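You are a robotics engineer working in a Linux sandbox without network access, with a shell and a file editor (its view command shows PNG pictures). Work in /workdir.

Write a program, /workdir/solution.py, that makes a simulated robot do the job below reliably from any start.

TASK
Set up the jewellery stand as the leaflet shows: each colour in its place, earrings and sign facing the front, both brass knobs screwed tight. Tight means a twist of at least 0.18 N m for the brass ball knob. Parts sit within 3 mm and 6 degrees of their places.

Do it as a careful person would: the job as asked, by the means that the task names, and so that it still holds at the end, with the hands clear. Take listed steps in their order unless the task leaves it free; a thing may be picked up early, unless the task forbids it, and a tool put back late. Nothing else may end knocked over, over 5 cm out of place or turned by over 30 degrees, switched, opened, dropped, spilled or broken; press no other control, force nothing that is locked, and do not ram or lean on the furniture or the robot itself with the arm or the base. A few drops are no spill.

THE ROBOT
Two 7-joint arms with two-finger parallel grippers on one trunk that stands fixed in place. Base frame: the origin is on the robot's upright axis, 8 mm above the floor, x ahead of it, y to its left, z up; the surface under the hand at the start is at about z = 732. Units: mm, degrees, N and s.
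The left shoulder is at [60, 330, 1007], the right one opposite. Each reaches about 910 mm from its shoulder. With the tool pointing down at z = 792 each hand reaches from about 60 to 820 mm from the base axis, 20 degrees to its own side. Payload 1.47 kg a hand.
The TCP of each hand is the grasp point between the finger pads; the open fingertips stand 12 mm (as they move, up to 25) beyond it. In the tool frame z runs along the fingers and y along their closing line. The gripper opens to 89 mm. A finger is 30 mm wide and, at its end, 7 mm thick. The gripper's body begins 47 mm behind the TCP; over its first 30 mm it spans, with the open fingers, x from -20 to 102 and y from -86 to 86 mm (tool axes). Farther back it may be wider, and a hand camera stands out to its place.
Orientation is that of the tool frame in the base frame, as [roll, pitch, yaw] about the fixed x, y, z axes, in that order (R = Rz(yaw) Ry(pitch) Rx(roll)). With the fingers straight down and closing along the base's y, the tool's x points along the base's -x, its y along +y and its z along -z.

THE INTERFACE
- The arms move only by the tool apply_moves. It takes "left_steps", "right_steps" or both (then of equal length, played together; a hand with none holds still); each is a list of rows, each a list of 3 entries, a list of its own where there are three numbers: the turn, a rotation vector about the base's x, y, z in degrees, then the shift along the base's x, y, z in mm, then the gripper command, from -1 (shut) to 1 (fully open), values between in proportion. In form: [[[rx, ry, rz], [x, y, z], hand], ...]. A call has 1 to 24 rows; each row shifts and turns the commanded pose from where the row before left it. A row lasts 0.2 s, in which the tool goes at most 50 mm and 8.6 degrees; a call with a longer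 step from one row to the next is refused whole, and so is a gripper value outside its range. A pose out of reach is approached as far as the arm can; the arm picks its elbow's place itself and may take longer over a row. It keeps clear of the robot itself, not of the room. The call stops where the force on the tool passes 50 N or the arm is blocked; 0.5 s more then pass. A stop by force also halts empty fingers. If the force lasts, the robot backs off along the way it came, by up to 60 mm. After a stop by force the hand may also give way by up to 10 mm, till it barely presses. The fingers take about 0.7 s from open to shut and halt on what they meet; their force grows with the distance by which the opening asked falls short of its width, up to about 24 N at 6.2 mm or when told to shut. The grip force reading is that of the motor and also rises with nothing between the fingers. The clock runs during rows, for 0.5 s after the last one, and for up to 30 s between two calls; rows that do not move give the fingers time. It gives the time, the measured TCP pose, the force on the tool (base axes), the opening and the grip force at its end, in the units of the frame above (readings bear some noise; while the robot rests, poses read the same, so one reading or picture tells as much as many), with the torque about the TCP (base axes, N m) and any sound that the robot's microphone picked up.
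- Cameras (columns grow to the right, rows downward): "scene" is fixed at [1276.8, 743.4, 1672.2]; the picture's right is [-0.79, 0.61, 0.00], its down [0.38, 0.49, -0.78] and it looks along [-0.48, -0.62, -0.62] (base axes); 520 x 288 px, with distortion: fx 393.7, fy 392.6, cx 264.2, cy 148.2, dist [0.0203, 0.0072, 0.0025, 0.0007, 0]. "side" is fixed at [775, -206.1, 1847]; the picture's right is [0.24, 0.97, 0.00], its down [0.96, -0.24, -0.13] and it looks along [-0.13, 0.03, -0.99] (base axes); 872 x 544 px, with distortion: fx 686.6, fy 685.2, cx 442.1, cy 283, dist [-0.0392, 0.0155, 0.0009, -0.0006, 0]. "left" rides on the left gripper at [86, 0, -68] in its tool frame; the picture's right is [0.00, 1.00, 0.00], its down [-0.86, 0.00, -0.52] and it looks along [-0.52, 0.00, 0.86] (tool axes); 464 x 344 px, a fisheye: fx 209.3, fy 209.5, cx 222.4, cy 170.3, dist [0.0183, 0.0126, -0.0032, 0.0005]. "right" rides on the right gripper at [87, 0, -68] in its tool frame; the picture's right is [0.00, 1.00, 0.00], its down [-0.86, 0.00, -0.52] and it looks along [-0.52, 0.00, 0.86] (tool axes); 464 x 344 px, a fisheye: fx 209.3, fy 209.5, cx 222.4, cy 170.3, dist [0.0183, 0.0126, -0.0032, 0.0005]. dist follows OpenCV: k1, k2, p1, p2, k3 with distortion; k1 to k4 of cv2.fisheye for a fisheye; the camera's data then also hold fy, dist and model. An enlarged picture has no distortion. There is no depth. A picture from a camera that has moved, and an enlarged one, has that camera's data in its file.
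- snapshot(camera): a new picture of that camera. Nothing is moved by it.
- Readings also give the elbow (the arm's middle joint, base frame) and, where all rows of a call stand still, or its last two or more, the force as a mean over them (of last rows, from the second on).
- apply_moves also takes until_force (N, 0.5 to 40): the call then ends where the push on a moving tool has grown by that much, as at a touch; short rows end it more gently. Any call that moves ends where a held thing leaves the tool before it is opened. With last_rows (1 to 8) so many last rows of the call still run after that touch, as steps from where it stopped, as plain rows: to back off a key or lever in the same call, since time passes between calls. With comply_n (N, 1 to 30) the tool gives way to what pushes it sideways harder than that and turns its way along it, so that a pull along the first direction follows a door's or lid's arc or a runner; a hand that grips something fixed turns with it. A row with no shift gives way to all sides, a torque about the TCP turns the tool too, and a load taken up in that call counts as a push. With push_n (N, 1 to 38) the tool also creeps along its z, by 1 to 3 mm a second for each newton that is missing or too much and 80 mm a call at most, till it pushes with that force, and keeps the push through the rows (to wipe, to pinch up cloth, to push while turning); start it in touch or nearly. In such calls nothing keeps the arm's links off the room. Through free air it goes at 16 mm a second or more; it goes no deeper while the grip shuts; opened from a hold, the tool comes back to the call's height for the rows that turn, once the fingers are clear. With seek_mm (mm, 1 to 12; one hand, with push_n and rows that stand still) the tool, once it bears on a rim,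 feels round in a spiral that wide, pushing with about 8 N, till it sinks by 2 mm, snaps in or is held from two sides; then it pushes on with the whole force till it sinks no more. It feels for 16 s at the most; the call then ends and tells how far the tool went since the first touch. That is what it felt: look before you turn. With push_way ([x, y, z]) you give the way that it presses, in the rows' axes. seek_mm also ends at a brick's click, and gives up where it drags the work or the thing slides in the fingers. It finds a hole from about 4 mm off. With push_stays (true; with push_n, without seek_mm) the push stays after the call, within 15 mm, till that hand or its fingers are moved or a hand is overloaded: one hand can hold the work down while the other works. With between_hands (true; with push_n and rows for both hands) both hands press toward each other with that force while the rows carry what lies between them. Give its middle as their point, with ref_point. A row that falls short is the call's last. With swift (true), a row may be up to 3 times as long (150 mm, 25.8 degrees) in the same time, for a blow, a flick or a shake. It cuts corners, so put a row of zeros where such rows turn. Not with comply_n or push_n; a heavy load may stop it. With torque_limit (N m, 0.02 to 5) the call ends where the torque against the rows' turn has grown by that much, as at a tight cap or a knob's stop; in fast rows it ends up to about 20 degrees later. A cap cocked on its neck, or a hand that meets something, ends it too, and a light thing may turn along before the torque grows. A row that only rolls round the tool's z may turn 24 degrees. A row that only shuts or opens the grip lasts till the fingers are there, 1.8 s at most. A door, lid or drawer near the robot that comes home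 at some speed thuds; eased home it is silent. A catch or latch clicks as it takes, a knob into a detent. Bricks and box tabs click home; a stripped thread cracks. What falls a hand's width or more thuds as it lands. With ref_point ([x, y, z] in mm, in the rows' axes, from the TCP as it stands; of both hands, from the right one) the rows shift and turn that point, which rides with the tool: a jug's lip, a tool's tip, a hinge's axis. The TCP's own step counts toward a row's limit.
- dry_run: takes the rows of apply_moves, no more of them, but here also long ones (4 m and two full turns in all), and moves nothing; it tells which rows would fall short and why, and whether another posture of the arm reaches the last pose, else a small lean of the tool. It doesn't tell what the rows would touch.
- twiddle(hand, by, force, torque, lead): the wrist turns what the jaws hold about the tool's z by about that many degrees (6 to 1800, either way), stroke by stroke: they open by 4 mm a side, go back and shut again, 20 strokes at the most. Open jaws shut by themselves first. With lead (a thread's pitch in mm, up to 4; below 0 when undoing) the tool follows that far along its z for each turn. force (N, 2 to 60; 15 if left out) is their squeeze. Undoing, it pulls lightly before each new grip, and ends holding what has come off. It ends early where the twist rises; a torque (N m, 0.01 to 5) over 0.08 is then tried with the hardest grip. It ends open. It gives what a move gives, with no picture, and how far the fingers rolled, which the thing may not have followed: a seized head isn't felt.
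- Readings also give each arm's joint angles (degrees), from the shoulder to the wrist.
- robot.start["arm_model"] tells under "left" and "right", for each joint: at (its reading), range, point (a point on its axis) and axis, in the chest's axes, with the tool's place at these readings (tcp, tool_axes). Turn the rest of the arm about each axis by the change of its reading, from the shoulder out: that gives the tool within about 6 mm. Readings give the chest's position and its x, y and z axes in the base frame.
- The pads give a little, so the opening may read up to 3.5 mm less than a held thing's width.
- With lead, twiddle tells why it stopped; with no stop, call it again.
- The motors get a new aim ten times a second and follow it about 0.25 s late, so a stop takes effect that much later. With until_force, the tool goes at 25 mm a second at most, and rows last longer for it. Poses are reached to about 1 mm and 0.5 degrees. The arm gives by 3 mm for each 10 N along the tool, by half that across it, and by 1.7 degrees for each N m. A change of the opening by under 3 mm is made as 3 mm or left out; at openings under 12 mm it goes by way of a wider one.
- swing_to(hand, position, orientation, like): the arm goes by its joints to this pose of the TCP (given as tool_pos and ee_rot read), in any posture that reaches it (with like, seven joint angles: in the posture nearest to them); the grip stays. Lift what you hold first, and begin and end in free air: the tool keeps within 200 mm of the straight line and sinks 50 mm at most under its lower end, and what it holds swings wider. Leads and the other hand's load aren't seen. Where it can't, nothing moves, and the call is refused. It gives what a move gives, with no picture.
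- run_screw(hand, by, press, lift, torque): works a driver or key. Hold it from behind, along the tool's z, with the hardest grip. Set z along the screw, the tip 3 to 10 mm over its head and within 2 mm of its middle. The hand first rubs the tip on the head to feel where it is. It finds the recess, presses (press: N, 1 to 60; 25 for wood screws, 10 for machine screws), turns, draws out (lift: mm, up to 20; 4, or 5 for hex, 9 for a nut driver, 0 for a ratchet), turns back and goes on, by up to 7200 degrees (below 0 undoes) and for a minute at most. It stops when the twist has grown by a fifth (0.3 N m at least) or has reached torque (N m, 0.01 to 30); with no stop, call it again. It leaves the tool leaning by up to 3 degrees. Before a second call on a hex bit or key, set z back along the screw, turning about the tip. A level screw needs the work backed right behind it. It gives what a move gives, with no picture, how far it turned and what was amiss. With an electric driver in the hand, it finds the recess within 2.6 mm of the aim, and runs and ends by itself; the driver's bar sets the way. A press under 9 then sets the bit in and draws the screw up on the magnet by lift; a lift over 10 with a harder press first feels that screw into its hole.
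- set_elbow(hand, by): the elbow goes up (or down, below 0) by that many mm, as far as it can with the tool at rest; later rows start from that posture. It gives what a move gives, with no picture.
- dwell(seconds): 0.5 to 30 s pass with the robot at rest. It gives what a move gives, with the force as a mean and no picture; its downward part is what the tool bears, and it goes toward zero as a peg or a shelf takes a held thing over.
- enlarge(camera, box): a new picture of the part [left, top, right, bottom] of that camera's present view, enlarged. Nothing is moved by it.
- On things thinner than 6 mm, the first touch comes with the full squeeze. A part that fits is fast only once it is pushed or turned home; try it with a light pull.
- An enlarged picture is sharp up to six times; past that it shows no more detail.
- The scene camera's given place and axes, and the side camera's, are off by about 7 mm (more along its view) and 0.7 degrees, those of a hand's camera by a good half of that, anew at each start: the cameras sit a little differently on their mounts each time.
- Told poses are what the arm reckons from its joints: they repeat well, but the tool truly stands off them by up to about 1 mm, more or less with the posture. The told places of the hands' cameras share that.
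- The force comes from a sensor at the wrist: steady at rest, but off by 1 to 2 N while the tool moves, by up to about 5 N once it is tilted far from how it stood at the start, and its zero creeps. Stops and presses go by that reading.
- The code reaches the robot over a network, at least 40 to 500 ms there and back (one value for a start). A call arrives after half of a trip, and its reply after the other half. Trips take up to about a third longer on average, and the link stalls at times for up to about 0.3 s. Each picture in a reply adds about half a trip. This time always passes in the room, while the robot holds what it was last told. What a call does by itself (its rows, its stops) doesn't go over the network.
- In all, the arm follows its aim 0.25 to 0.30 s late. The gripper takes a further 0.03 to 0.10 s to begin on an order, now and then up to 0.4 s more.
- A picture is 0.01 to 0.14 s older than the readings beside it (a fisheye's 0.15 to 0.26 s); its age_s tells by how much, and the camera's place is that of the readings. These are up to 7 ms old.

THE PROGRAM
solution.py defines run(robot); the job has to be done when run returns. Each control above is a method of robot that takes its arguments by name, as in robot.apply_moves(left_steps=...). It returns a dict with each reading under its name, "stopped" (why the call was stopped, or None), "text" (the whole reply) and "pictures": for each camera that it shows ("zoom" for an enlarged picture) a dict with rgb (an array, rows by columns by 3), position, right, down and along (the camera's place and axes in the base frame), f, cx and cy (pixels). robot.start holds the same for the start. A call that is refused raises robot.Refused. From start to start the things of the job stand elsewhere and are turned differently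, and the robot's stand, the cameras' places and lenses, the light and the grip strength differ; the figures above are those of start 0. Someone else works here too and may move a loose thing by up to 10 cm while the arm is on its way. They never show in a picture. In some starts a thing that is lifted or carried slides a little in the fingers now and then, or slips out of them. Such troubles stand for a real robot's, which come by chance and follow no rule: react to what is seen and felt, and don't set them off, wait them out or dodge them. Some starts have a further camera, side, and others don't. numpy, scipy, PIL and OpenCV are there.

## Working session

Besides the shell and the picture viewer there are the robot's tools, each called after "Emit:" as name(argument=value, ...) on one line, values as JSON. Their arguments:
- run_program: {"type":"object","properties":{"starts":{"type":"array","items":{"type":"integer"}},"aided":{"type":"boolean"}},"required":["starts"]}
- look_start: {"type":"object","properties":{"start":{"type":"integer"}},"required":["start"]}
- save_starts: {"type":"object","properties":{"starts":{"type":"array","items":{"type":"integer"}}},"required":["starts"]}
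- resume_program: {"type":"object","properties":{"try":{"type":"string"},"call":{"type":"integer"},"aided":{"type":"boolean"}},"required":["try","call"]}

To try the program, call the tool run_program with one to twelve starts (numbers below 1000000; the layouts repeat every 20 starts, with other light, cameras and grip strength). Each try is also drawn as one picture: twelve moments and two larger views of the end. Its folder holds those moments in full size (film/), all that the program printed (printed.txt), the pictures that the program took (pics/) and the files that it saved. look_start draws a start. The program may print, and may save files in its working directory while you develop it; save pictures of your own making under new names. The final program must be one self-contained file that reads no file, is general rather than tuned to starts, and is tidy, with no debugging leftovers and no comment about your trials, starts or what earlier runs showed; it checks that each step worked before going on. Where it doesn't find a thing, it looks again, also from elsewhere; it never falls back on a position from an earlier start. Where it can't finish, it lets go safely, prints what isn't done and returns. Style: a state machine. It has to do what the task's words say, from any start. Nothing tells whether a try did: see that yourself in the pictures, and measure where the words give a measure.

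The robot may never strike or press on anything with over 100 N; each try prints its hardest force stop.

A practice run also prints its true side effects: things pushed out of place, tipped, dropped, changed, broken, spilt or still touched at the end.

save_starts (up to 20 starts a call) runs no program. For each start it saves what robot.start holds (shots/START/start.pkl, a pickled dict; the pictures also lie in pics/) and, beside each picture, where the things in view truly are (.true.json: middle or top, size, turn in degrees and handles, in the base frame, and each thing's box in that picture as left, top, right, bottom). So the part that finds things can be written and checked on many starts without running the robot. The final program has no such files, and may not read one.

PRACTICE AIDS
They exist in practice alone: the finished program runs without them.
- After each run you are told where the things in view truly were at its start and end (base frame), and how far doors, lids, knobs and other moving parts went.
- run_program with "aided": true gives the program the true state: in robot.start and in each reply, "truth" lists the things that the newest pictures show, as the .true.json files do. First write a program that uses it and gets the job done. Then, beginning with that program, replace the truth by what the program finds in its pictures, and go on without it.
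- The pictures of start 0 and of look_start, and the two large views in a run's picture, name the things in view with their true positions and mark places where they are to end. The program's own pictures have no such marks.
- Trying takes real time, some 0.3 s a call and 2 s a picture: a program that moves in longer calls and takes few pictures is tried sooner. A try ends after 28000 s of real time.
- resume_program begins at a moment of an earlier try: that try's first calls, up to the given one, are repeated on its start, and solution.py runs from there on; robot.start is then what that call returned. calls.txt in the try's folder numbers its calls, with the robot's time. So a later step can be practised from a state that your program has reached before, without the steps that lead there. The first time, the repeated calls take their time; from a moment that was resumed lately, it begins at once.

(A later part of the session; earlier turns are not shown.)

```bash
cd /workdir && cat src/35_scene.py src/40_arm.py
```

```text
# ---------------------------------------------------------------------------
# The scene: where things are, and how they are found in pictures
# ---------------------------------------------------------------------------

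SURE, LIKELY, FAINT = 0.6, 0.45, 0.3


@dataclass(eq=False)
class Thing:
    kind: str
    colour: str
    pose: np.ndarray = None

    @property
    def shape(self):
        return SHAPES[self.kind]

    @property
    def middle(self):
        return apply(self.pose, self.shape.middle)

    def __str__(self):
        return f"{self.colour} {self.kind}"


def centred(shape, orientation, point):
    """The pose with that orientation that has the shape's middle at the point."""
    return shift(*(point - apply(orientation, shape.middle))) @ orientation


@functools.lru_cache(maxsize=None)
def attitudes(kind, leaning):
    """The orientations in which to look for a part: those in which it rests, or all that there are."""
    def round_trip(period, step):
        return np.linspace(0, period, max(1, round(period / step)), endpoint=False)

    if leaning:
        return [turn(yaw * Z) @ turn(tilt * Y) @ turn(spin * Z) for tilt in range(10, 180, 20)
                for yaw in round_trip(360, 20 / np.sin(np.radians(tilt))) for spin in round_trip(SYMMETRY[kind], 22)]
    step = np.clip(np.degrees(4 / SHAPES[kind].radius), 4, 20)
    return [turn(yaw * Z) @ turn(tilt * Y) for tilt, period in RESTS[kind] for yaw in round_trip(period, step)]


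class Scene:
    def __init__(self):
        self.table = NOMINAL_TABLE
        self.fixed = {kind: Thing(kind, "grey" if "tray" in kind else "cream") for kind in (*BOARDS, "leaflet")}
        self.plinth, self.leaflet = self.fixed["plinth"], self.fixed["leaflet"]
        self.boards = [self.fixed[kind] for kind in BOARDS]
        kinds = {"post": ["gold"] * 2, "bridge": ["walnut"], "knob": ["gold"] * 2, "cone": ["grey"] * 3,
                 **LEAFLET_COLOURS, "sign": ["black"]}
        self.parts = [Thing(kind, colour) for kind, colours in kinds.items() for colour in colours]

    def known(self, *but):
        return [t for t in (*self.fixed.values(), *self.parts) if t.pose is not None and t not in but]

    def solids(self, *but):
        return [(thing.shape, thing.pose) for thing in self.known(*but)]

    @property
    def row(self):
        """The plinth's frame, turned round if need be so that its x points away from the robot."""
        return self.plinth.pose @ turn(180 * Z * (self.plinth.pose[0, 0] < 0))

    def places(self, kind):
        """The poses in which the stand holds parts of a kind."""
        return [self.plinth.pose @ shift(*place) for place in PLACES[kind]]

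    def tray_seats(self, kind):
        """The poses in which their tray holds parts of a kind."""
        return [self.fixed[tray_of(kind)].pose @ shift(*place) for place in TRAY_SEATS.get(kind, ())]

    def ground(self, points):
        """The height of the table, tray or plinth under each point."""
        heights = np.full(len(points), self.table)
        for board in self.known(self.leaflet, *self.parts):
            size = board.shape.corners[0].max(0)
            over = (np.abs(apply(inverse(board.pose), points)[:, :2]) < size[:2]).all(1)
            heights[over] = self.table + size[2]
        return heights

    def board_under(self, pose):
        return next((board for board in self.boards
                     if (np.abs(apply(inverse(board.pose), pose[:3, 3])) < board.shape.half_size)[:2].all()), None)

    def gap_below(self, shape, pose):
        points = apply(pose, np.vstack([shape.cloud, shape.points]))
        return float((points[:, 2] - self.ground(points)).min())

    def landings(self, shape, orientation, picture, ray):
        """The poses along a line of sight in which a shape touches the table, a tray or the plinth."""
        lowest = self.table - apply(centred(shape, orientation, np.zeros(3)), shape.cloud)[:, 2].min()
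        poses = [centred(shape, orientation, picture.at_height(ray, lowest + level))
                 for level in np.arange(0, PLINTH_TOP + 1, 2)]
        return [pose for pose in poses if abs(self.gap_below(shape, pose)) < 1.5] or poses[:1]

    def tidied(self, thing, pose):
        """The plainest of the poses that look the same: a round part has its y level, and square to a board."""
        if thing.kind in ("ring", "bridge") and pose[2, 2] < 0:
            pose = pose @ turn(180 * Y, thing.shape.middle)
        if SYMMETRY[thing.kind]:
            return pose
        board = min(self.boards, key=lambda b: b.shape.distance(apply(inverse(b.pose), pose[None, :3, 3]))[0])
        level = np.cross(Z, pose[:3, 2]) if angle(pose[:3, 2], Z) > 8 else board.pose[:3, 1]
        return pose @ turn((heading(level @ pose[:3, :3]) - 90) * Z)

    def rate(self, thing, pose, pictures):
        """How well the pictures bear out that a thing has this pose (0 to 1)."""
        solids = self.solids(thing)
        scores, weights = np.transpose([likeness(p, thing.shape, thing.colour, pose, solids) for p in pictures])
        return float(scores @ weights / max(weights.sum(), 0.5))

    def overlaps(self, thing, pose):
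        points = apply(pose, thing.shape.middle + 0.8 * (thing.shape.points - thing.shape.middle))
        return any((shape.distance(apply(inverse(place), points)) < 0).mean() > 0.3
                   for shape, place in self.solids(thing, *self.boards))

    def find_fixed(self, thing, pictures, middle, reach, yaws):
        """Look for the plinth, a tray or the leaflet. Returns how well the best pose is borne out, and that pose."""
        shape, guesses = thing.shape, []
        middle = np.array([*middle[:2], self.table + shape.middle[2]])
        for picture in pictures:
            finder = Finder(picture, middle, reach + shape.radius, 4.0)
            slid = [(*finder.slide(shape, thing.colour, centred(shape, turn(yaw * Z), middle), reach), yaw)
                    for yaw in yaws]
            guesses += [centred(shape, turn(yaw * Z), picture.at_height(ray, middle[2]))
                        for _, ray, yaw in sorted(slid, key=lambda entry: -entry[0])[:2]]
        solids, rise = self.solids(thing), 20 if thing is self.plinth else 2
        poses = [fit(pictures, shape, guess, solids, 16, rise) for guess in guesses]
        if thing is self.plinth:
            poses += [pose @ turn(180 * Z) for pose in poses]

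        def support(pose):
            scores, counts = np.transpose([edge_support(p, shape, fit([p], shape, pose, solids, 4, 10, 1), solids)
                                           for p in pictures])
            return float(scores @ counts / max(counts.sum(), 120))

        return max(((support(pose), pose) for pose in poses), key=lambda entry: entry[0])

    def find_leaflet(self, pictures):
        """Look for the leaflet, which stands between the robot and the plinth."""
        shape = self.leaflet.shape

        def support(pose, slack):
            scores, counts = np.transpose([edge_support(picture, shape, pose, [], slack) for picture in pictures])
            return float(scores @ counts / max(counts.sum(), 60))

        guesses = [self.row @ shift(x, y) @ turn(yaw * Z) for x in range(-230, -110, 20)
                   for y in range(-120, 121, 30) for yaw in (-8, 0, 8)]
        guesses.sort(key=lambda pose: -support(pose, 8))
        poses = [fit(pictures, shape, guess, [], 16, 0.1) for guess in guesses[:8]]
        return max(((support(pose, 2), pose) for pose in poses), key=lambda entry: entry[0])

    def guesses(self, thing, picture, middle, reach, orientations, spots):
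        """Scores and rough poses of a loose part that a picture may show within reach mm of a point."""
        shape, found = thing.shape, []
        middle, near = np.array([*middle[:2], self.table + TRAY_TOP]), max(18.0, 0.8 * shape.radius)
        finder = Finder(picture, middle, reach + shape.radius, max(1.0, shape.radius / 60),
                        self.solids(thing, *self.boards))
        for pixel in finder.spots(thing.colour, near, spots):
            point = picture.at_height(finder.view.ray(pixel), middle[2] + 5)
            slid = [(*finder.slide(shape, thing.colour, centred(shape, o, point), near), o) for o in orientations]
            slid.sort(key=lambda entry: -entry[0])
            least = 0.8 * slid[0][0]
            for _ in range(3):
                found += slid[:1]
                slid = [entry for entry in slid if entry[0] > least and angle(entry[2][:3, 2], found[-1][2][:3, 2]) > 35]
        found.sort(key=lambda entry: -entry[0])
        distinct = [(score, ray, o) for rank, (score, ray, o) in enumerate(found)
                    if not any(angle(ray, other) < 0.7 and angle(o[:3, 2], p[:3, 2]) < 10 for _, other, p in found[:rank])]
        return [(score, pose) for score, ray, orientation in distinct[:8]
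                for pose in self.landings(shape, orientation, picture, ray)]

    def best_of(self, thing, poses, pictures):
        rated = [(self.rate(thing, pose, pictures), pose) for pose in poses if not self.overlaps(thing, pose)]
        return max(rated, key=lambda entry: entry[0], default=(0.0, None))

    def find_seated(self, thing, pictures, middle, reach):
        """Look for a part in the seats near a point. Returns the best rating and its pose."""
        seats = [seat for seat in self.tray_seats(thing.kind) + self.places(thing.kind)
                 if norm((seat[:3, 3] - middle)[:2]) < reach and not self.overlaps(thing, seat)]
        return self.best_of(thing, [fit(pictures, thing.shape, seat, self.solids(thing), near, 0.5, 1.0, 3.0)
                                    for seat in seats for near in (2.5, 6)], pictures)

    def turned_round(self, thing, pictures):
        """Whether the pictures show a card or the sign facing the other way than its pose says."""
        rating = self.rate(thing, thing.pose, pictures)
        return SYMMETRY[thing.kind] == 360 and self.rate(thing, thing.pose @ turn(180 * Z), pictures) > 1.12 * rating

    def find_loose(self, thing, pictures, middle, reach, leaning=False):
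        """Look for a part that rests, or leans on something, near a point. Returns the best rating and its pose."""
        spots = 3 if leaning else 30 if thing.colour in ("grey", "black") else 8
        guesses = [guess for picture in pictures
                   for guess in self.guesses(thing, picture, middle, reach, attitudes(thing.kind, leaning), spots)]
        guesses.sort(key=lambda entry: -entry[0])
        rise, tilt = (3.0, 12.0) if leaning else (0.7, 1.0)
        return self.best_of(thing, [fit(pictures, thing.shape, pose, self.solids(thing), 4 if leaning else 2.5, rise, tilt)
                                    for _, pose in guesses[:12]], pictures)

    def find(self, thing, pictures, middle, reach):
        """Look for a part within reach mm of a point, in the likelier poses first. Returns a rating and the pose."""
        best = self.find_seated(thing, pictures, middle, reach)
        for leaning, enough in ((False, LIKELY), (True, SURE)):
            if best[0] > enough:
                break
            score, pose = self.find_loose(thing, pictures, middle, reach, leaning)
            if score > best[0] + 0.04 * leaning:
                best = score, pose
        return best

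    def room(self, shape, pose, *but, most=12.0):
        """The gap between a shape and the table and the things on it, measured up to most mm."""
        gap = min(most, apply(pose, shape.cloud)[:, 2].min() - self.table)
        for thing in self.known(*but):
            doubt = 4.0 * (thing is self.leaflet)
            if gap > -1:
                gap = gap_between((shape, pose), (thing.shape, thing.pose), gap + doubt) - doubt
        return gap

    def room_for_balls(self, middles, radii, *but):
        """The same for each of several sets of balls."""
        points = middles.reshape(-1, 3)
        gaps = [points[:, 2] - self.table] + [
            thing.shape.distance(apply(inverse(thing.pose), points)) if thing.shape.radius > 50
            else norm(points - thing.middle) - thing.shape.radius for thing in self.known(*but)]
        return (np.min(gaps, axis=0).reshape(middles.shape[:2]) - radii).min(1)

    def anchor(self, board, pictures, *but):
        """Measure a board afresh and shift what lies on it along. Returns that shift, or None if the board is gone."""
        solids = self.solids(board)
        pose = fit(pictures, board.shape, board.pose, solids, 6, 3 if board is self.plinth else 0.01, spin=2)
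        if max(edge_support(picture, board.shape, pose, solids)[0] for picture in pictures) < LIKELY:
            return None
        change = pose @ inverse(board.pose)
        for thing in [board] + [part for part in self.known(*self.fixed.values(), *but) if self.board_under(part.pose) is board]:
            thing.pose = change @ thing.pose
        return change

    def true_place(self, kind, place, pictures):
        """A place on the stand, corrected for the play of the part that bears it."""
        bearer = FITS[kind][0]
        if bearer == "plinth":
            return place
        drawn = min(self.places(bearer), key=lambda pose: norm((pose - place)[:3, 3]))
        solids = self.solids(*(part for part in self.parts if part.kind == bearer))
        return fit(pictures, SHAPES[bearer], drawn, solids, 1.6, 0.01, spin=0.5) @ inverse(drawn) @ place

    def calibrate(self, cameras, views, finger_views):
        """Measure how the cameras sit on the hands, together with the place of the plinth."""
        def nudge(values):
            return shift(*values[:3]) @ turn(values[3:6])

        def as_seen(picture, pose_of):
            first, eye = 6 * cameras.index(picture.camera), picture.pose
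            return lambda values: eye @ inverse(nudge(values[first:])) @ inverse(eye) @ pose_of(values)

        def plinth_pose(values):
            return shift(*values[12:15]) @ self.plinth.pose @ turn(values[15] * Z)

        for reach in (6, 1.6):
            sights = [(view, self.plinth.shape, as_seen(view, plinth_pose), self.solids(self.plinth)) for view in views]
            sights += [(view, finger_shape(view.opening), as_seen(view, lambda _, tool=view.tool: tool), None)
                       for view in finger_views]
            result = adjust(sights, [4, 4, 4, 0.6, 0.6, 0.6] * 2 + [10, 10, 10, 2], reach)
            for index, camera in enumerate(cameras):
                camera.mount = camera.mount @ nudge(result[6 * index:])
            self.plinth.pose = plinth_pose(result)
        self.table = self.plinth.pose[2, 3]
        for tray in self.boards[1:]:
            tray.pose[2, 3] = self.table
            tray.pose = fit(views, tray.shape, tray.pose, self.solids(tray), 10, 0.01)

    def balance_colours(self, picture):
        """Take the camera's colour cast from the nearer tray, which is plain grey."""
        tray = min(self.boards[1:], key=lambda board: norm(board.middle - picture.eye))
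        points = apply(tray.pose, list(itertools.product(range(-90, 91, 10), range(-120, 121, 10), [TRAY_TOP])))
        grey = np.maximum(np.median(sample(picture.rgb, picture.project(points)[None])[0], axis=0), 1)
        picture.camera.gains = np.float32(grey[1] / grey)
# ---------------------------------------------------------------------------
# The arms: where they reach, and how much room they need
# ---------------------------------------------------------------------------

EASY_POSTURE = np.array([0.0, 30, 0, 100, 0, 60, 0])
LONGEST_STRETCH = 641.0


class Arm:
    """The kinematics of an arm. Its methods take and give whole stacks of postures and poses."""

    def __init__(self, start, side):
        model, chest = start["arm_model"][side], shift(*start["chest position"])
        chest[:3, :3] = np.transpose(start["chest axes"])
        self.at, self.range = np.array(model["at"]), np.array(model["range"])
        self.points, self.axes = apply(chest, model["point"]), unit(model["axis"] @ chest[:3, :3].T)
        self.tool = shift(*apply(chest, model["tcp"]))
        self.tool[:3, :3] = Rotation.from_matrix(chest[:3, :3] @ np.transpose(model["tool_axes"])).as_matrix()
        self.shoulder = self.points[1]
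        self.crosses = [np.cross(np.eye(3), axis) for axis in self.axes]

    def forward(self, joints):
        """The tool's poses, and a point and the direction of each joint's axis."""
        angles = np.radians(joints - self.at)[..., None, None]
        rotation, offset, points, axes = np.tile(np.eye(3), (len(joints), 1, 1)), 0, [], []
        for i, cross in enumerate(self.crosses):
            points.append(rotation @ self.points[i] + offset)
            axes.append(rotation @ self.axes[i])
            step = np.sin(angles[:, i]) * cross + (1 - np.cos(angles[:, i])) * (cross @ cross)
            rotation = rotation + rotation @ step
            offset = points[-1] - rotation @ self.points[i]
        tools = np.tile(np.eye(4), (len(joints), 1, 1))
        tools[:, :3, :3], tools[:, :3, 3] = rotation, offset
        return tools @ self.tool, np.stack(points, 1), np.stack(axes, 1)

    def approach(self, joints, tools, rounds, moving=np.ones(7)):
        """The postures that come nearest to the poses by the least motion, and by how far they miss them."""
        for _ in range(rounds + 1):
            reached, points, axes = self.forward(joints)
            turns = Rotation.from_matrix(tools[:, :3, :3] @ reached[:, :3, :3].transpose(0, 2, 1)).as_rotvec()
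            errors = np.c_[(tools - reached)[:, :3, 3] / 1000, turns]
            slopes = np.dstack([np.cross(axes, reached[:, None, :3, 3] - points) / 1000, axes]) * moving[:, None]
            pull = np.linalg.solve(slopes.transpose(0, 2, 1) @ slopes + 2e-5 * np.eye(6), errors[..., None])
            steps = np.degrees(slopes @ pull)[..., 0]
            steps *= np.minimum(1, 25 / np.maximum(np.abs(steps).max(1, keepdims=True), 1e-9))
            joints = np.clip(joints + steps, self.range[:, 0] + 6, self.range[:, 1] - 6)
            joints[:, 3] = np.minimum(joints[:, 3], 152)
        return joints, norm(errors * [1000, 1000, 1000, 200, 200, 200])

    def postures(self, tools):
        """Postures with the elbow up for these poses, and the strain of each: infinite if it is out of reach."""
        tools = np.reshape(tools, (-1, 4, 4))
        joints = np.tile(EASY_POSTURE, (len(tools), 1))
        out = tools[:, :3, 3] - 247 * tools[:, :3, 2] - self.shoulder
        joints[:, 0] = np.degrees(np.arctan2(out[:, 1], out[:, 0])) * np.sign(self.axes[0, 2])
        easy, _, axes = self.forward(joints)
        relative = easy[:, :3, :3].transpose(0, 2, 1) @ tools[:, :3, :3]
        roll = np.arctan2(relative[:, 1, 0] - relative[:, 0, 1], relative[:, 0, 0] + relative[:, 1, 1])
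        joints[:, 6] = np.degrees(roll) * np.sign((axes[:, 6] * easy[:, :3, 2]).sum(1))
        joints, missed = self.approach(joints, tools, 9, np.arange(7) != 2)
        stretch = norm(self.forward(joints)[1][:, 4] - self.shoulder)
        strain = (np.maximum(stretch - 600, 0) / 30) ** 2 + (joints[:, 6] / 130) ** 2 + (joints[:, 4] / 70) ** 4
        within = (missed < 0.5) & (stretch < LONGEST_STRETCH) & (np.abs(joints[:, [4, 6]]) < [100, 160]).all(1)
        return joints, np.where(within, strain, np.inf)

    def follow(self, joints, path):
        """The postures that the arm takes along a path of poses, or None if it cannot keep to it."""
        postures = [np.array([joints], float)]
        for tool in path:
            posture, missed = self.approach(postures[-1], tool[None], 2)
            if missed[0] > 1.5:
                return None
            postures.append(posture)
        return np.vstack(postures[1:])

    def balls(self, joints):
        """The middles of balls that cover the arm down to the gripper, for each posture, and their radii."""
        tools, points, axes = self.forward(np.reshape(joints, (-1, 7)))
        shoulder, upper, elbow, wrist = points[:, 1:5].transpose(1, 0, 2)
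        back = unit(axes[:, 4] * ((elbow - wrist) * axes[:, 4]).sum(1, keepdims=True))
        elbow_out, wrist_out = (axes[:, i] * np.sign(self.shoulder[1]) for i in (3, 5))
        sag = 4 * unit(elbow - wrist - 342 * back)
        flange, crown = (tools[:, :3, 3] - behind * tools[:, :3, 2] for behind in (170, 290))
        links = [(shoulder, upper, 48, 12), (elbow - 30 * elbow_out, elbow + 80 * elbow_out, 46, 6),
                 (elbow + 55 * elbow_out, wrist + 200 * back + sag, 42, 9),
                 (elbow + 80 * elbow_out, wrist + 260 * back + 75 * elbow_out, 44, 5),
                 (wrist + 260 * back + sag, wrist + 130 * back + sag, 44, 7), (wrist + 110 * back + sag, wrist, 42, 6),
                 (wrist + 130 * back + 25 * wrist_out, wrist + 30 * back + 70 * wrist_out, 40, 6),
                 (wrist - 20 * wrist_out, wrist + 72 * wrist_out, 41, 5), (crown, flange, 46, 6),
                 (wrist, flange, 44, 5)]
        middles = np.concatenate([np.linspace(a, b, count, axis=1) for a, b, _, count in links], axis=1)
        return middles, np.concatenate([np.full(count, radius) for *_, radius, count in links])
```

```bash
cd /workdir && cat src/45_hand.py src/50_plan.py
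```

```text
# ---------------------------------------------------------------------------
# The hands: moving, gripping and looking
# ---------------------------------------------------------------------------

ROWS_PER_CALL = 24
HIGH = 1130.0


class Setback(Exception):
    """A step has not worked out; the job goes on from a fresh look."""


class Slipped(Setback):
    """The held part has left the fingers."""


def pointing_down(point, azimuth, lean=0.0):
    """A tool pose with the camera's side toward the azimuth, and the fingers leaning that way."""
    return shift(*point) @ turn(azimuth * Z) @ turn(-lean * Y) @ turn(180 * X)


def straight(start, end, step=30.0):
    """The poses on a straight line, without the first, at most step mm apart."""
    count = int(max(norm(end[:3, 3] - start[:3, 3]) / step, norm(turn_between(start, end)) / 6)) + 1
    return [blend(start, end, share) for share in np.arange(1, count + 1) / count]


class Link:
    """The robot, with its latest readings."""

    def __init__(self, robot):
        self.robot, self.readings = robot, dict(robot.start)

    def call(self, name, **arguments):
        try:
            reply = getattr(self.robot, name)(**arguments)
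        except self.robot.Refused as refusal:
            raise Setback(f"{name} was refused: {refusal}") from refusal
        self.readings.update(reply)
        return reply


class Hand:
    def __init__(self, link, scene, side):
        self.link, self.scene, self.side, self.sign = link, scene, side, 1 if side == "left" else -1
        self.arm = Arm(link.readings, side)
        shot = link.readings["pictures"].get(side) or link.call("snapshot", camera=side)["pictures"][side]
        self.camera = Camera(shot, self.tool)
        self.rest = pointing_down([400, 600 * self.sign, HIGH - 60], 30 * self.sign, 5)
        self.other = None
        self.aim, self.command, self.held, self.grip = self.tool, 1.0, None, None

    def reading(self, name):
        return np.array(self.link.readings[f"{self.side}_{name}"], float)

    @property
    def tool(self):
        pose = shift(*self.reading("tool_pos"))
        pose[:3, :3] = Rotation.from_euler("xyz", self.reading("ee_rot"), degrees=True).as_matrix()
        return pose

    @property
    def opening(self):
        return float(np.clip(self.reading("grip_width"), 0, OPEN))

    def call(self, name, **arguments):
        reply = self.link.call(name, **arguments)
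        if self.held:
            self.held.pose = self.tool @ self.grip
        if name not in ("snapshot", "enlarge"):
            self.aim = self.tool
        return reply

    def move(self, path, **options):
        """Go through a list of poses, one in each row. Returns why the robot stopped short, or None."""
        width, poses = self.opening, [self.aim, *path]
        rows = [[turn_between(a, b).tolist(), (b - a)[:3, 3].tolist(), self.command] for a, b in zip(poses, path)]
        for first in range(0, len(rows), ROWS_PER_CALL):
            steps = {f"{self.side}_steps": rows[first:first + ROWS_PER_CALL]}
            stopped = self.call("apply_moves", **steps, **options)["stopped"]
            if self.held and self.opening < 0.4 * width:
                raise Slipped(f"the {self.held} has slipped out of the fingers")
            if stopped:
                return stopped
        if "push_n" not in options and norm((path[-1] - self.tool)[:3, 3]) < 2:
            self.aim = blend(path[-1], self.tool, 0.5)  # The joints stick a little, so a reading is only half believed.
        return None

    def go(self, path):
        """Move through free air."""
        stopped = self.move(path)
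        if stopped:
            raise Setback(f"the {self.side} arm was stopped: {stopped}")

    def lower_to(self, tool):
        """Come down from above on a part, feeling for anything in the way."""
        heights = [z for z in (38, 30, 22, 14, 8, 4, 1.5, 0, 0) if z <= max(0, (self.aim - tool)[2, 3])]
        if self.move([shift(z=z) @ tool for z in heights], until_force=6):
            raise Setback("the fingers have met something on their way down")

    def twist(self, axis_point):
        """The torque (N m) with which the fingers turn something clockwise about an upright axis."""
        return self.reading("wrist_torque")[2] + np.cross(self.tool[:3, 3] - axis_point, self.reading("force"))[2] / 1000

    def press(self, depth, force):
        """Sink by about a depth until the tool bears down with a force, giving way to the sides."""
        self.move([self.aim] * min(ROWS_PER_CALL, int(8 + depth / 2.5)), push_n=force, push_way=[0, 0, -1], comply_n=1)

    def rise(self, height):
        start = self.aim
        self.go([shift(z=min(z, height)) @ start for z in (2, 6, *np.arange(14, height + 12, 12))])

    def open(self, width):
        """Bring the fingers to an opening; whatever they hold is let go."""
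        command = float(np.clip(2 * width / OPEN - 1, -1, 1))
        if abs(command - self.command) > 0.02:
            self.command, self.held = command, None
            self.go([self.aim] * 2)

    def shut_on(self, part, width):
        """Shut the fingers on a part of a known width."""
        self.open(0)
        if not max(0.3 * width, width - 4) < self.opening < width + 4:
            raise Setback(f"the fingers have shut to {self.opening:.1f} mm, not on the {part}")

    def pinch(self, part, width):
        self.shut_on(part, width)
        self.held, self.grip = part, inverse(self.tool) @ part.pose

    def room(self, tool, opening, *but):
        """The gap between the scene and the hand, with what it holds, at a pose."""
        gap = self.scene.room(hand_shape(round(opening)), tool, self.held, *but)
        return min(gap, self.scene.room(self.held.shape, tool @ self.grip, self.held)) if self.held else gap

    def passable(self, path):
        """Whether the arm can follow a path and keeps clear of the scene and of the other arm."""
        postures = self.arm.follow(self.reading("joint angles"), path)
        if postures is None:
            return False
        middles, radii = self.arm.balls(np.vstack([self.reading("joint angles"), postures]))
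        gaps = self.scene.room_for_balls(middles, radii, self.held)
        if gaps.min() < min(5.0, gaps[0] - 1):
            return False
        poses = [self.tool, *path]
        ends = [(pose[:3, 3], self.room(pose, self.opening)) for pose in (poses[0], poses[-1])]
        for pose in (pose for a, b in zip(poses, path) for pose in straight(a, b, 14.0)):
            needed = min(9.0, *(gap - 1 + 0.15 * norm(pose[:3, 3] - end) for end, gap in ends))
            if self.room(pose, self.opening) < needed:
                return False
        return True

    def routes(self, goal):
        """Paths to a pose, the lowest first: straight up, across as the joints go, and straight down."""
        start = self.tool
        if norm((goal - start)[:3, 3]) < 80 and norm(turn_between(start, goal)) < 25:
            yield straight(start, goal)
        for level in min(start[2, 3], goal[2, 3]) + np.array([0, 20, 45, 75, 110, 150, 200, 260, 330]):
            tops = []
            for end in (start, goal):
                inward = unit((self.arm.shoulder - end[:3, 3]) * [1, 1, 0])
                options = [shift(*(by * inward + max(0, level - end[2, 3]) * Z)) @ end for by in (0, 10, 25, 50, 100, 170)]
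                postures, strains = self.arm.postures(options)
                tops += [(options[i], postures[i]) for i in np.flatnonzero(strains < np.inf)[:1]]
            if len(tops) == 2:
                (first, first_posture), (last, last_posture) = tops
                across = self.arm.forward(np.linspace(first_posture, last_posture, 200))[0]
                length = np.cumsum([max(norm((b - a)[:3, 3]) / (32 if self.held else 42), norm(turn_between(a, b)) / 6.5)
                                    for a, b in zip(across, across[1:])])
                steps = np.flatnonzero(np.diff(np.floor(length), prepend=0))
                yield straight(start, first) + list(across[steps]) + [last] + straight(last, goal)

    def travel(self, goal):
        """Go to a pose by a path that is clear."""
        if goal is not self.rest:
            self.other.park()
        for _ in range(2):
            for path in self.routes(goal):
                if self.passable(path):
                    return self.go(path + [goal])
            self.call("set_elbow", hand=self.side, by=150)
        raise Setback(f"the {self.side} arm finds no clear way")

    def park(self):
        if norm((self.rest - self.tool)[:3, 3]) > 30:
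            self.travel(self.rest)

    def unfold(self):
        """From any posture: rise above everything on the table, and swing to the place of rest."""
        self.move(straight(self.tool, shift(z=max(0, HIGH - self.tool[2, 3])) @ self.tool))
        above = shift(z=HIGH - self.rest[2, 3]) @ self.rest
        self.call("swing_to", hand=self.side, position=above[:3, 3].tolist(),
                  orientation=Rotation.from_matrix(above[:3, :3]).as_euler("xyz", degrees=True).tolist(),
                  like=self.arm.postures(above)[0][0].tolist())

    def snapshot(self):
        return Picture(self.call("snapshot", camera=self.side)["pictures"][self.side], self.camera, self.opening)

    def zoom(self, point, radius):
        """An enlarged picture of what lies within a radius of a point."""
        wide, seen = self.camera.wide, apply(inverse(self.tool @ self.camera.mount), point)
        half = np.clip(wide.shot["f"] * np.arctan(radius / norm(seen)), 24, 0.4 * wide.size.min())
        middle = np.clip(wide.lens(seen), half, wide.size - half)
        reply = self.call("enlarge", camera=self.side, box=[*(middle - half).tolist(), *(middle + half).tolist()])
        return Picture(reply["pictures"]["zoom"], self.camera, self.opening)

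    def viewpoint(self, point, distance, earlier=(), *but):
        """A pose from which the camera has a clear view of a point, from another side than the earlier pictures."""
        azimuth = heading(point - self.arm.shoulder)
        sides = np.array([turn(bearing * Z)[:3, :3] @ turn(slant * Y)[:3, 2]
                          for slant in (8, 20, 32, 45) for bearing in range(0, 360, 30)])
        targets = point + np.vstack([circle(8, 6, 6), [[0, 0, 6]]])
        tools, costs = [], []
        for side in sides:
            eye = point + distance * side
            hidden = np.any([shape.hides(apply(inverse(pose), targets), apply(inverse(pose), eye))
                             for shape, pose in self.scene.solids(*but)], axis=0).mean()
            cost = (8 * hidden + abs(angle(side, Z) - 24) / 15
                    + sum(max(0, 32 - angle(side, picture.eye - point)) / 5 for picture in earlier))
            for twist, lean in itertools.product((-70, -35, 0, 35, 70), (0, 15, 30, 45)):
                tool = pointing_down(eye, azimuth + twist, lean) @ shift(*-self.camera.mount[:3, 3])
                off_centre = angle((tool @ self.camera.mount)[:3, :3] @ [0, -0.15, 1], -side)
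                if off_centre < 24:
                    tools.append(tool)
                    costs.append(cost + (off_centre / 18) ** 2 + norm(turn_between(self.tool, tool)) / 150)
        postures, strains = self.arm.postures(tools)
        costs = np.where(self.scene.room_for_balls(*self.arm.balls(postures)) > 25, costs + strains, np.inf)
        for index in np.argsort(costs)[:np.isfinite(costs).sum()]:
            if tools[index][2, 3] > self.scene.table + 90 and self.room(tools[index], OPEN) >= 12:
                return tools[index]
        return None
# ---------------------------------------------------------------------------
# Planning: which hand takes a part how, and where it is set down on the way
# ---------------------------------------------------------------------------

LEAST_ROOM = 0.9

# How parts are pinched: the part's tilt as in RESTS, the height of the pinched spot along its z, the
# closing axis, the width, how far the fingers reach down past that spot, and a cost.
PINCHES = {
    "post": [(0, 74, Y, 14, 14, 0), (90, 58, Y, 14, 5.5, 1)],
    "bridge": [(0, 7, X, 42, 5.6, 0)],
    "knob": [(0, 8.5, Y, 25, 6, 0), (100, 6.3, Y, 25, 8, 1)],
    "cone": [(0, 16, Y, 25, 5.5, 0), (106, 14.5, Y, 25, 9, 1)],
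    "ring": [(0, 5.5, Y, 23, 4.2, 0), (50, 4, Y, 23, 5, 1), (90, 4, Y, 23, 6, 1)],
    "card": [(0, 58, X, 2.4, 8, 0)],
    "pad": [(0, 12, Y, 39.6, 5.5, 0), (90, 8, Y, 39.6, 4, 1), (180, 6, Y, 39.6, 6, 1)],
    "sign": [(0, 44, X, 3, 10, 0), (0, 42, Y, 58, 10, 1.5)],
}

# The tilts from which a part falls onto its base when it is let go.
RIGHTING = {"cone": (18, 28, 36), "knob": (15, 30), "ring": (15, 30, 45), "pad": (20, 40)}


@dataclass(eq=False)
class Grasp:
    pose: np.ndarray
    width: float
    cost: float
    upright: bool
    axial: bool


@dataclass(eq=False)
class Station:
    """A place for a part: the pose in which it comes to rest, and those in which it may be taken or let go."""

    pose: np.ndarray
    variants: list
    seat: bool = False
    goal: bool = False
    reaches: dict = field(default_factory=dict)
    found: dict = field(default_factory=dict)


@dataclass
class Reach:
    """A way to reach a station: which of its variants, as seen from its pose, and how far the fingers open."""

    cost: float
    variant: np.ndarray
    opening: float


@dataclass
class Carry:
    cost: float
    hand: Hand
    grasp: Grasp
    pick: Reach
    put: Reach
    station: Station


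@functools.lru_cache(maxsize=None)
def grasps(kind):
    """The poses of the tool in a part's frame: at several leans, with the part at the pads' middle or sides."""
    result = []
    for tilt, height, across, width, below, cost in PINCHES[kind]:
        sides = (0, 180) if tilt or SYMMETRY[kind] == 360 else (0,)
        for side, lean, aside in itertools.product(sides, (0, 10, -10, 20, -20, 29, -29, 38, -38, 47, -47), (0, 8.5, -8.5)):
            sine, cosine = np.sin(np.radians(lean)), np.cos(np.radians(lean))
            depth = (below - 12.7 * abs(sine) - aside * sine - 3 * (1 - cosine)) / cosine
            if depth < (-2.5 if SYMMETRY[kind] else 2.5 if tilt else 0.8):
                continue
            tool = pointing_down([0, 0, 0], heading(across) - 90 + side, lean) @ shift(-aside, 0, depth - finger_tip(width))
            shallow = max(0, below - depth * cosine) / below
            result.append(Grasp(shift(z=height) @ turn(-tilt * Y) @ tool, width,
                                cost + 0.06 * abs(aside) + 1.5 * shallow, not tilt, not (tilt or lean or aside)))
    return sorted(result, key=lambda grasp: grasp.cost)


def spins(kind):
    return [turn(yaw * Z) for yaw in range(0, 360, SYMMETRY[kind] or 15)]


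class Planner:
    """Finds the first carry of the shortest way that takes a part to its place."""

    def __init__(self, scene, hands, part):
        self.scene, self.hands, self.part, self.kind = scene, hands, part, part.kind

    def station(self, pose, **flags):
        return Station(pose, [(spin, 0.0) for spin in spins(self.kind)], **flags)

    def righting(self, pose, **flags):
        """A station at which the part may also be let go tilted, to fall onto its base."""
        station, shape = self.station(pose, **flags), self.part.shape
        for yaw, tilt, spin in itertools.product(range(0, 360, SYMMETRY[self.kind] or 30), RIGHTING[self.kind],
                                                 range(0, 360, SYMMETRY[self.kind] or 360)):
            tilted = turn(yaw * Z) @ turn(tilt * Y, shape.corners[0][:, 2].min() / 2 * Z) @ turn(spin * Z)
            lift = shape.corners[0][:, 2].min() - apply(tilted, shape.corners[0])[:, 2].min()
            station.variants += [(shift(z=lift + fall) @ tilted, (tilt / 25) ** 2 + fall / 3) for fall in (1, 4, 8)]
        return station

    def waypoints(self, source, goal):
        """Stations where the part can wait for another grip, the least out of the way first."""
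        scene, part, stations = self.scene, self.part, []
        lying = angle(source.pose[:3, 2], Z) > 15
        seats = scene.tray_seats(self.kind) + scene.places(self.kind) * (self.kind not in ("bridge", "knob"))
        sockets = [seat[:2, 3] for seat in scene.tray_seats("post")]
        for seat in seats:
            taken = any(norm((thing.pose - seat)[:3, 3]) < 8 for thing in scene.known(part) if thing.kind != "bridge")
            if not taken and norm((seat - goal.pose)[:3, 3]) > 10:
                wide = self.kind == "cone" and norm(sockets - seat[:2, 3]).min() < 1
                stations.append(self.righting(seat) if wide and lying else self.station(seat, seat=True))
        if self.kind in ("knob", "ring", "pad"):
            stations += [self.righting(pose) if lying else self.station(pose) for pose in self.clear_spots()]
        return sorted(stations, key=lambda s: sum(norm((s.pose - end.pose)[:3, 3]) ** 1.2 for end in (source, goal)))

    def clear_spots(self):
        """Poses on the table, the trays and the plinth with level, bare ground all round."""
        scene, radius = self.scene, norm(self.part.shape.half_size[:2]) + 6
        marks = np.vstack([apply(board.pose, board.shape.points) for board in scene.boards])[:, :2]
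        for x, y in itertools.product((-160, -120, -72, -28, 18, 60), range(-480, 481, 40)):
            point = apply(scene.row, [x, y, 0])
            pose = shift(z=scene.ground(point[None])[0] - point[2]) @ scene.row @ shift(x, y)
            if norm(marks - point[:2]).min() > radius \
                    and scene.room(self.part.shape, shift(z=20) @ pose, self.part, *scene.boards, most=20) >= 19 \
                    and all(norm((thing.middle - point)[:2]) > radius + 30 for thing in scene.known(self.part, *scene.boards)):
                yield pose

    def candidates(self, station, hand):
        """For each grasp: the variants of a station that the arm can reach, with their costs, the cheapest first."""
        if hand not in station.reaches:
            station.reaches[hand] = self.within_reach(station, hand, grasps(self.kind))
        return station.reaches[hand]

    def within_reach(self, station, hand, usable):
        variants, extras = map(np.array, zip(*station.variants))
        tools = station.pose @ variants[None] @ np.array([grasp.pose for grasp in usable])[:, None]
        leans = np.degrees(np.arccos(np.clip(-tools[..., 2, 2], -1, 1)))
        stretches = norm(tools[..., :3, 3] - 247 * tools[..., :3, 2] - hand.arm.shoulder)
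        which = np.argwhere((leans < 58) & (stretches < LONGEST_STRETCH + 80))
        result = {}
        if len(which):
            tools, leans = tools[tuple(which.T)], leans[tuple(which.T)]
            postures, strains = hand.arm.postures(tools)
            gaps = self.scene.room_for_balls(*hand.arm.balls(postures), self.part)
            costs = strains + (leans / 30) ** 2 + extras[which[:, 1]] + np.maximum(25 - gaps, 0) / 6
            costs[gaps < 6] = np.inf
            for index in np.argsort(costs)[:np.isfinite(costs).sum()]:
                result.setdefault(usable[which[index, 0]], []).append((costs[index], variants[which[index, 1]]))
        return result

    def best_reach(self, station, hand, grasp, candidates):
        """The cheapest of the candidates that leaves room for the hand, or None."""
        best = None
        for cost, variant in candidates:
            if best and best.cost <= cost:
                break
            tool = station.pose @ variant @ grasp.pose
            for margin in (16, 10, 6):
                opening = max(13, round(grasp.width + margin))
                gap = self.scene.room(hand_shape(opening), tool, self.part, most=2)
                if gap < LEAST_ROOM:
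                    continue
                gaps = [self.scene.room(hand_shape(opening), shift(z=z) @ tool, self.part, most=7) for z in (6, 25, 45)]
                total = cost + (16 - margin) / 10 + 4 * (1 - min(gaps) / 7) ** 2
                if min(gaps) >= LEAST_ROOM and (not best or total < best.cost) \
                        and hand.arm.postures(shift(z=45) @ tool)[1][0] < np.inf:
                    best = Reach(total, variant, opening)
                if min(gaps) > 5:
                    break
        return best

    def reach(self, station, hand, grasp):
        if (hand, grasp) not in station.found:
            station.found[hand, grasp] = self.best_reach(station, hand, grasp, self.candidates(station, hand)[grasp])
        return station.found[hand, grasp]

    def carry(self, source, target):
        """The cheapest single carry from one station to another, or None."""
        best = None
        for hand in self.hands:
            puts = self.candidates(target, hand)
            picks = self.candidates(source, hand) if puts else {}
            bounds = [(g.cost + picks[g][0][0] + puts[g][0][0], g) for g in picks if g in puts]
            for bound, grasp in sorted(bounds, key=lambda entry: entry[0]):
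                if best and best.cost <= bound:
                    break
                put = self.reach(target, hand, grasp)
                pick = put and self.reach(source, hand, grasp)
                if pick and (not best or grasp.cost + pick.cost + put.cost < best.cost):
                    best = Carry(grasp.cost + pick.cost + put.cost, hand, grasp, pick, put, target)
        return best

    def first_carry(self, place):
        source, goal = self.station(self.part.pose), self.station(place, seat=True, goal=True)
        direct = self.carry(source, goal)
        if direct and direct.cost < 9:
            return direct
        ways, onward = [(direct.cost - 6, direct)] if direct else [], []
        waypoints = self.waypoints(source, goal)
        for station in waypoints:
            last = self.carry(station, goal)
            first = last and self.carry(source, station)
            onward += [station] if last else []
            ways += [(first.cost + last.cost, first)] if first else []
            if len(ways) >= 5:
                break
        for station in waypoints if not ways else ():
            first = self.carry(source, station)
            if first and any(self.carry(station, later) for later in onward[:6]):
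                return first
        return min(ways, key=lambda way: way[0])[1] if ways else None

    def stroke(self, place):
        """The hand, the grasp and the run of yaws with which a knob at its place is screwed on fastest."""
        yaws, options = np.arange(0, -720, -7.5), []
        for hand, grasp in itertools.product(self.hands, [grasp for grasp in grasps(self.kind) if grasp.upright]):
            tools = [place @ turn(yaw * Z) @ grasp.pose for yaw in yaws[:48]]
            postures, strains = hand.arm.postures(tools)
            free = (strains < np.inf) & (self.scene.room_for_balls(*hand.arm.balls(postures), self.part) > 12)
            for index in np.flatnonzero(free):
                free[index] = self.scene.room(hand_shape(grasp.width + 14), tools[index], self.part, most=1) > 0
            run = []
            for index, yaw in enumerate(yaws):
                smooth = abs(postures[index % 48, 6] - postures[index % 48 - 1, 6]) < 30
                run = (run * int(smooth) + [yaw]) * int(free[index % 48])
                options.append((len(run) * (1 + 2 * grasp.axial) - 4 * grasp.cost, hand, grasp, run))
        _, hand, grasp, run = max(options, key=lambda option: option[0])
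        if len(run) < 4:
            raise Setback("no hand has room to turn the knob")
        return hand, grasp, run[::3] if grasp.axial else run
```

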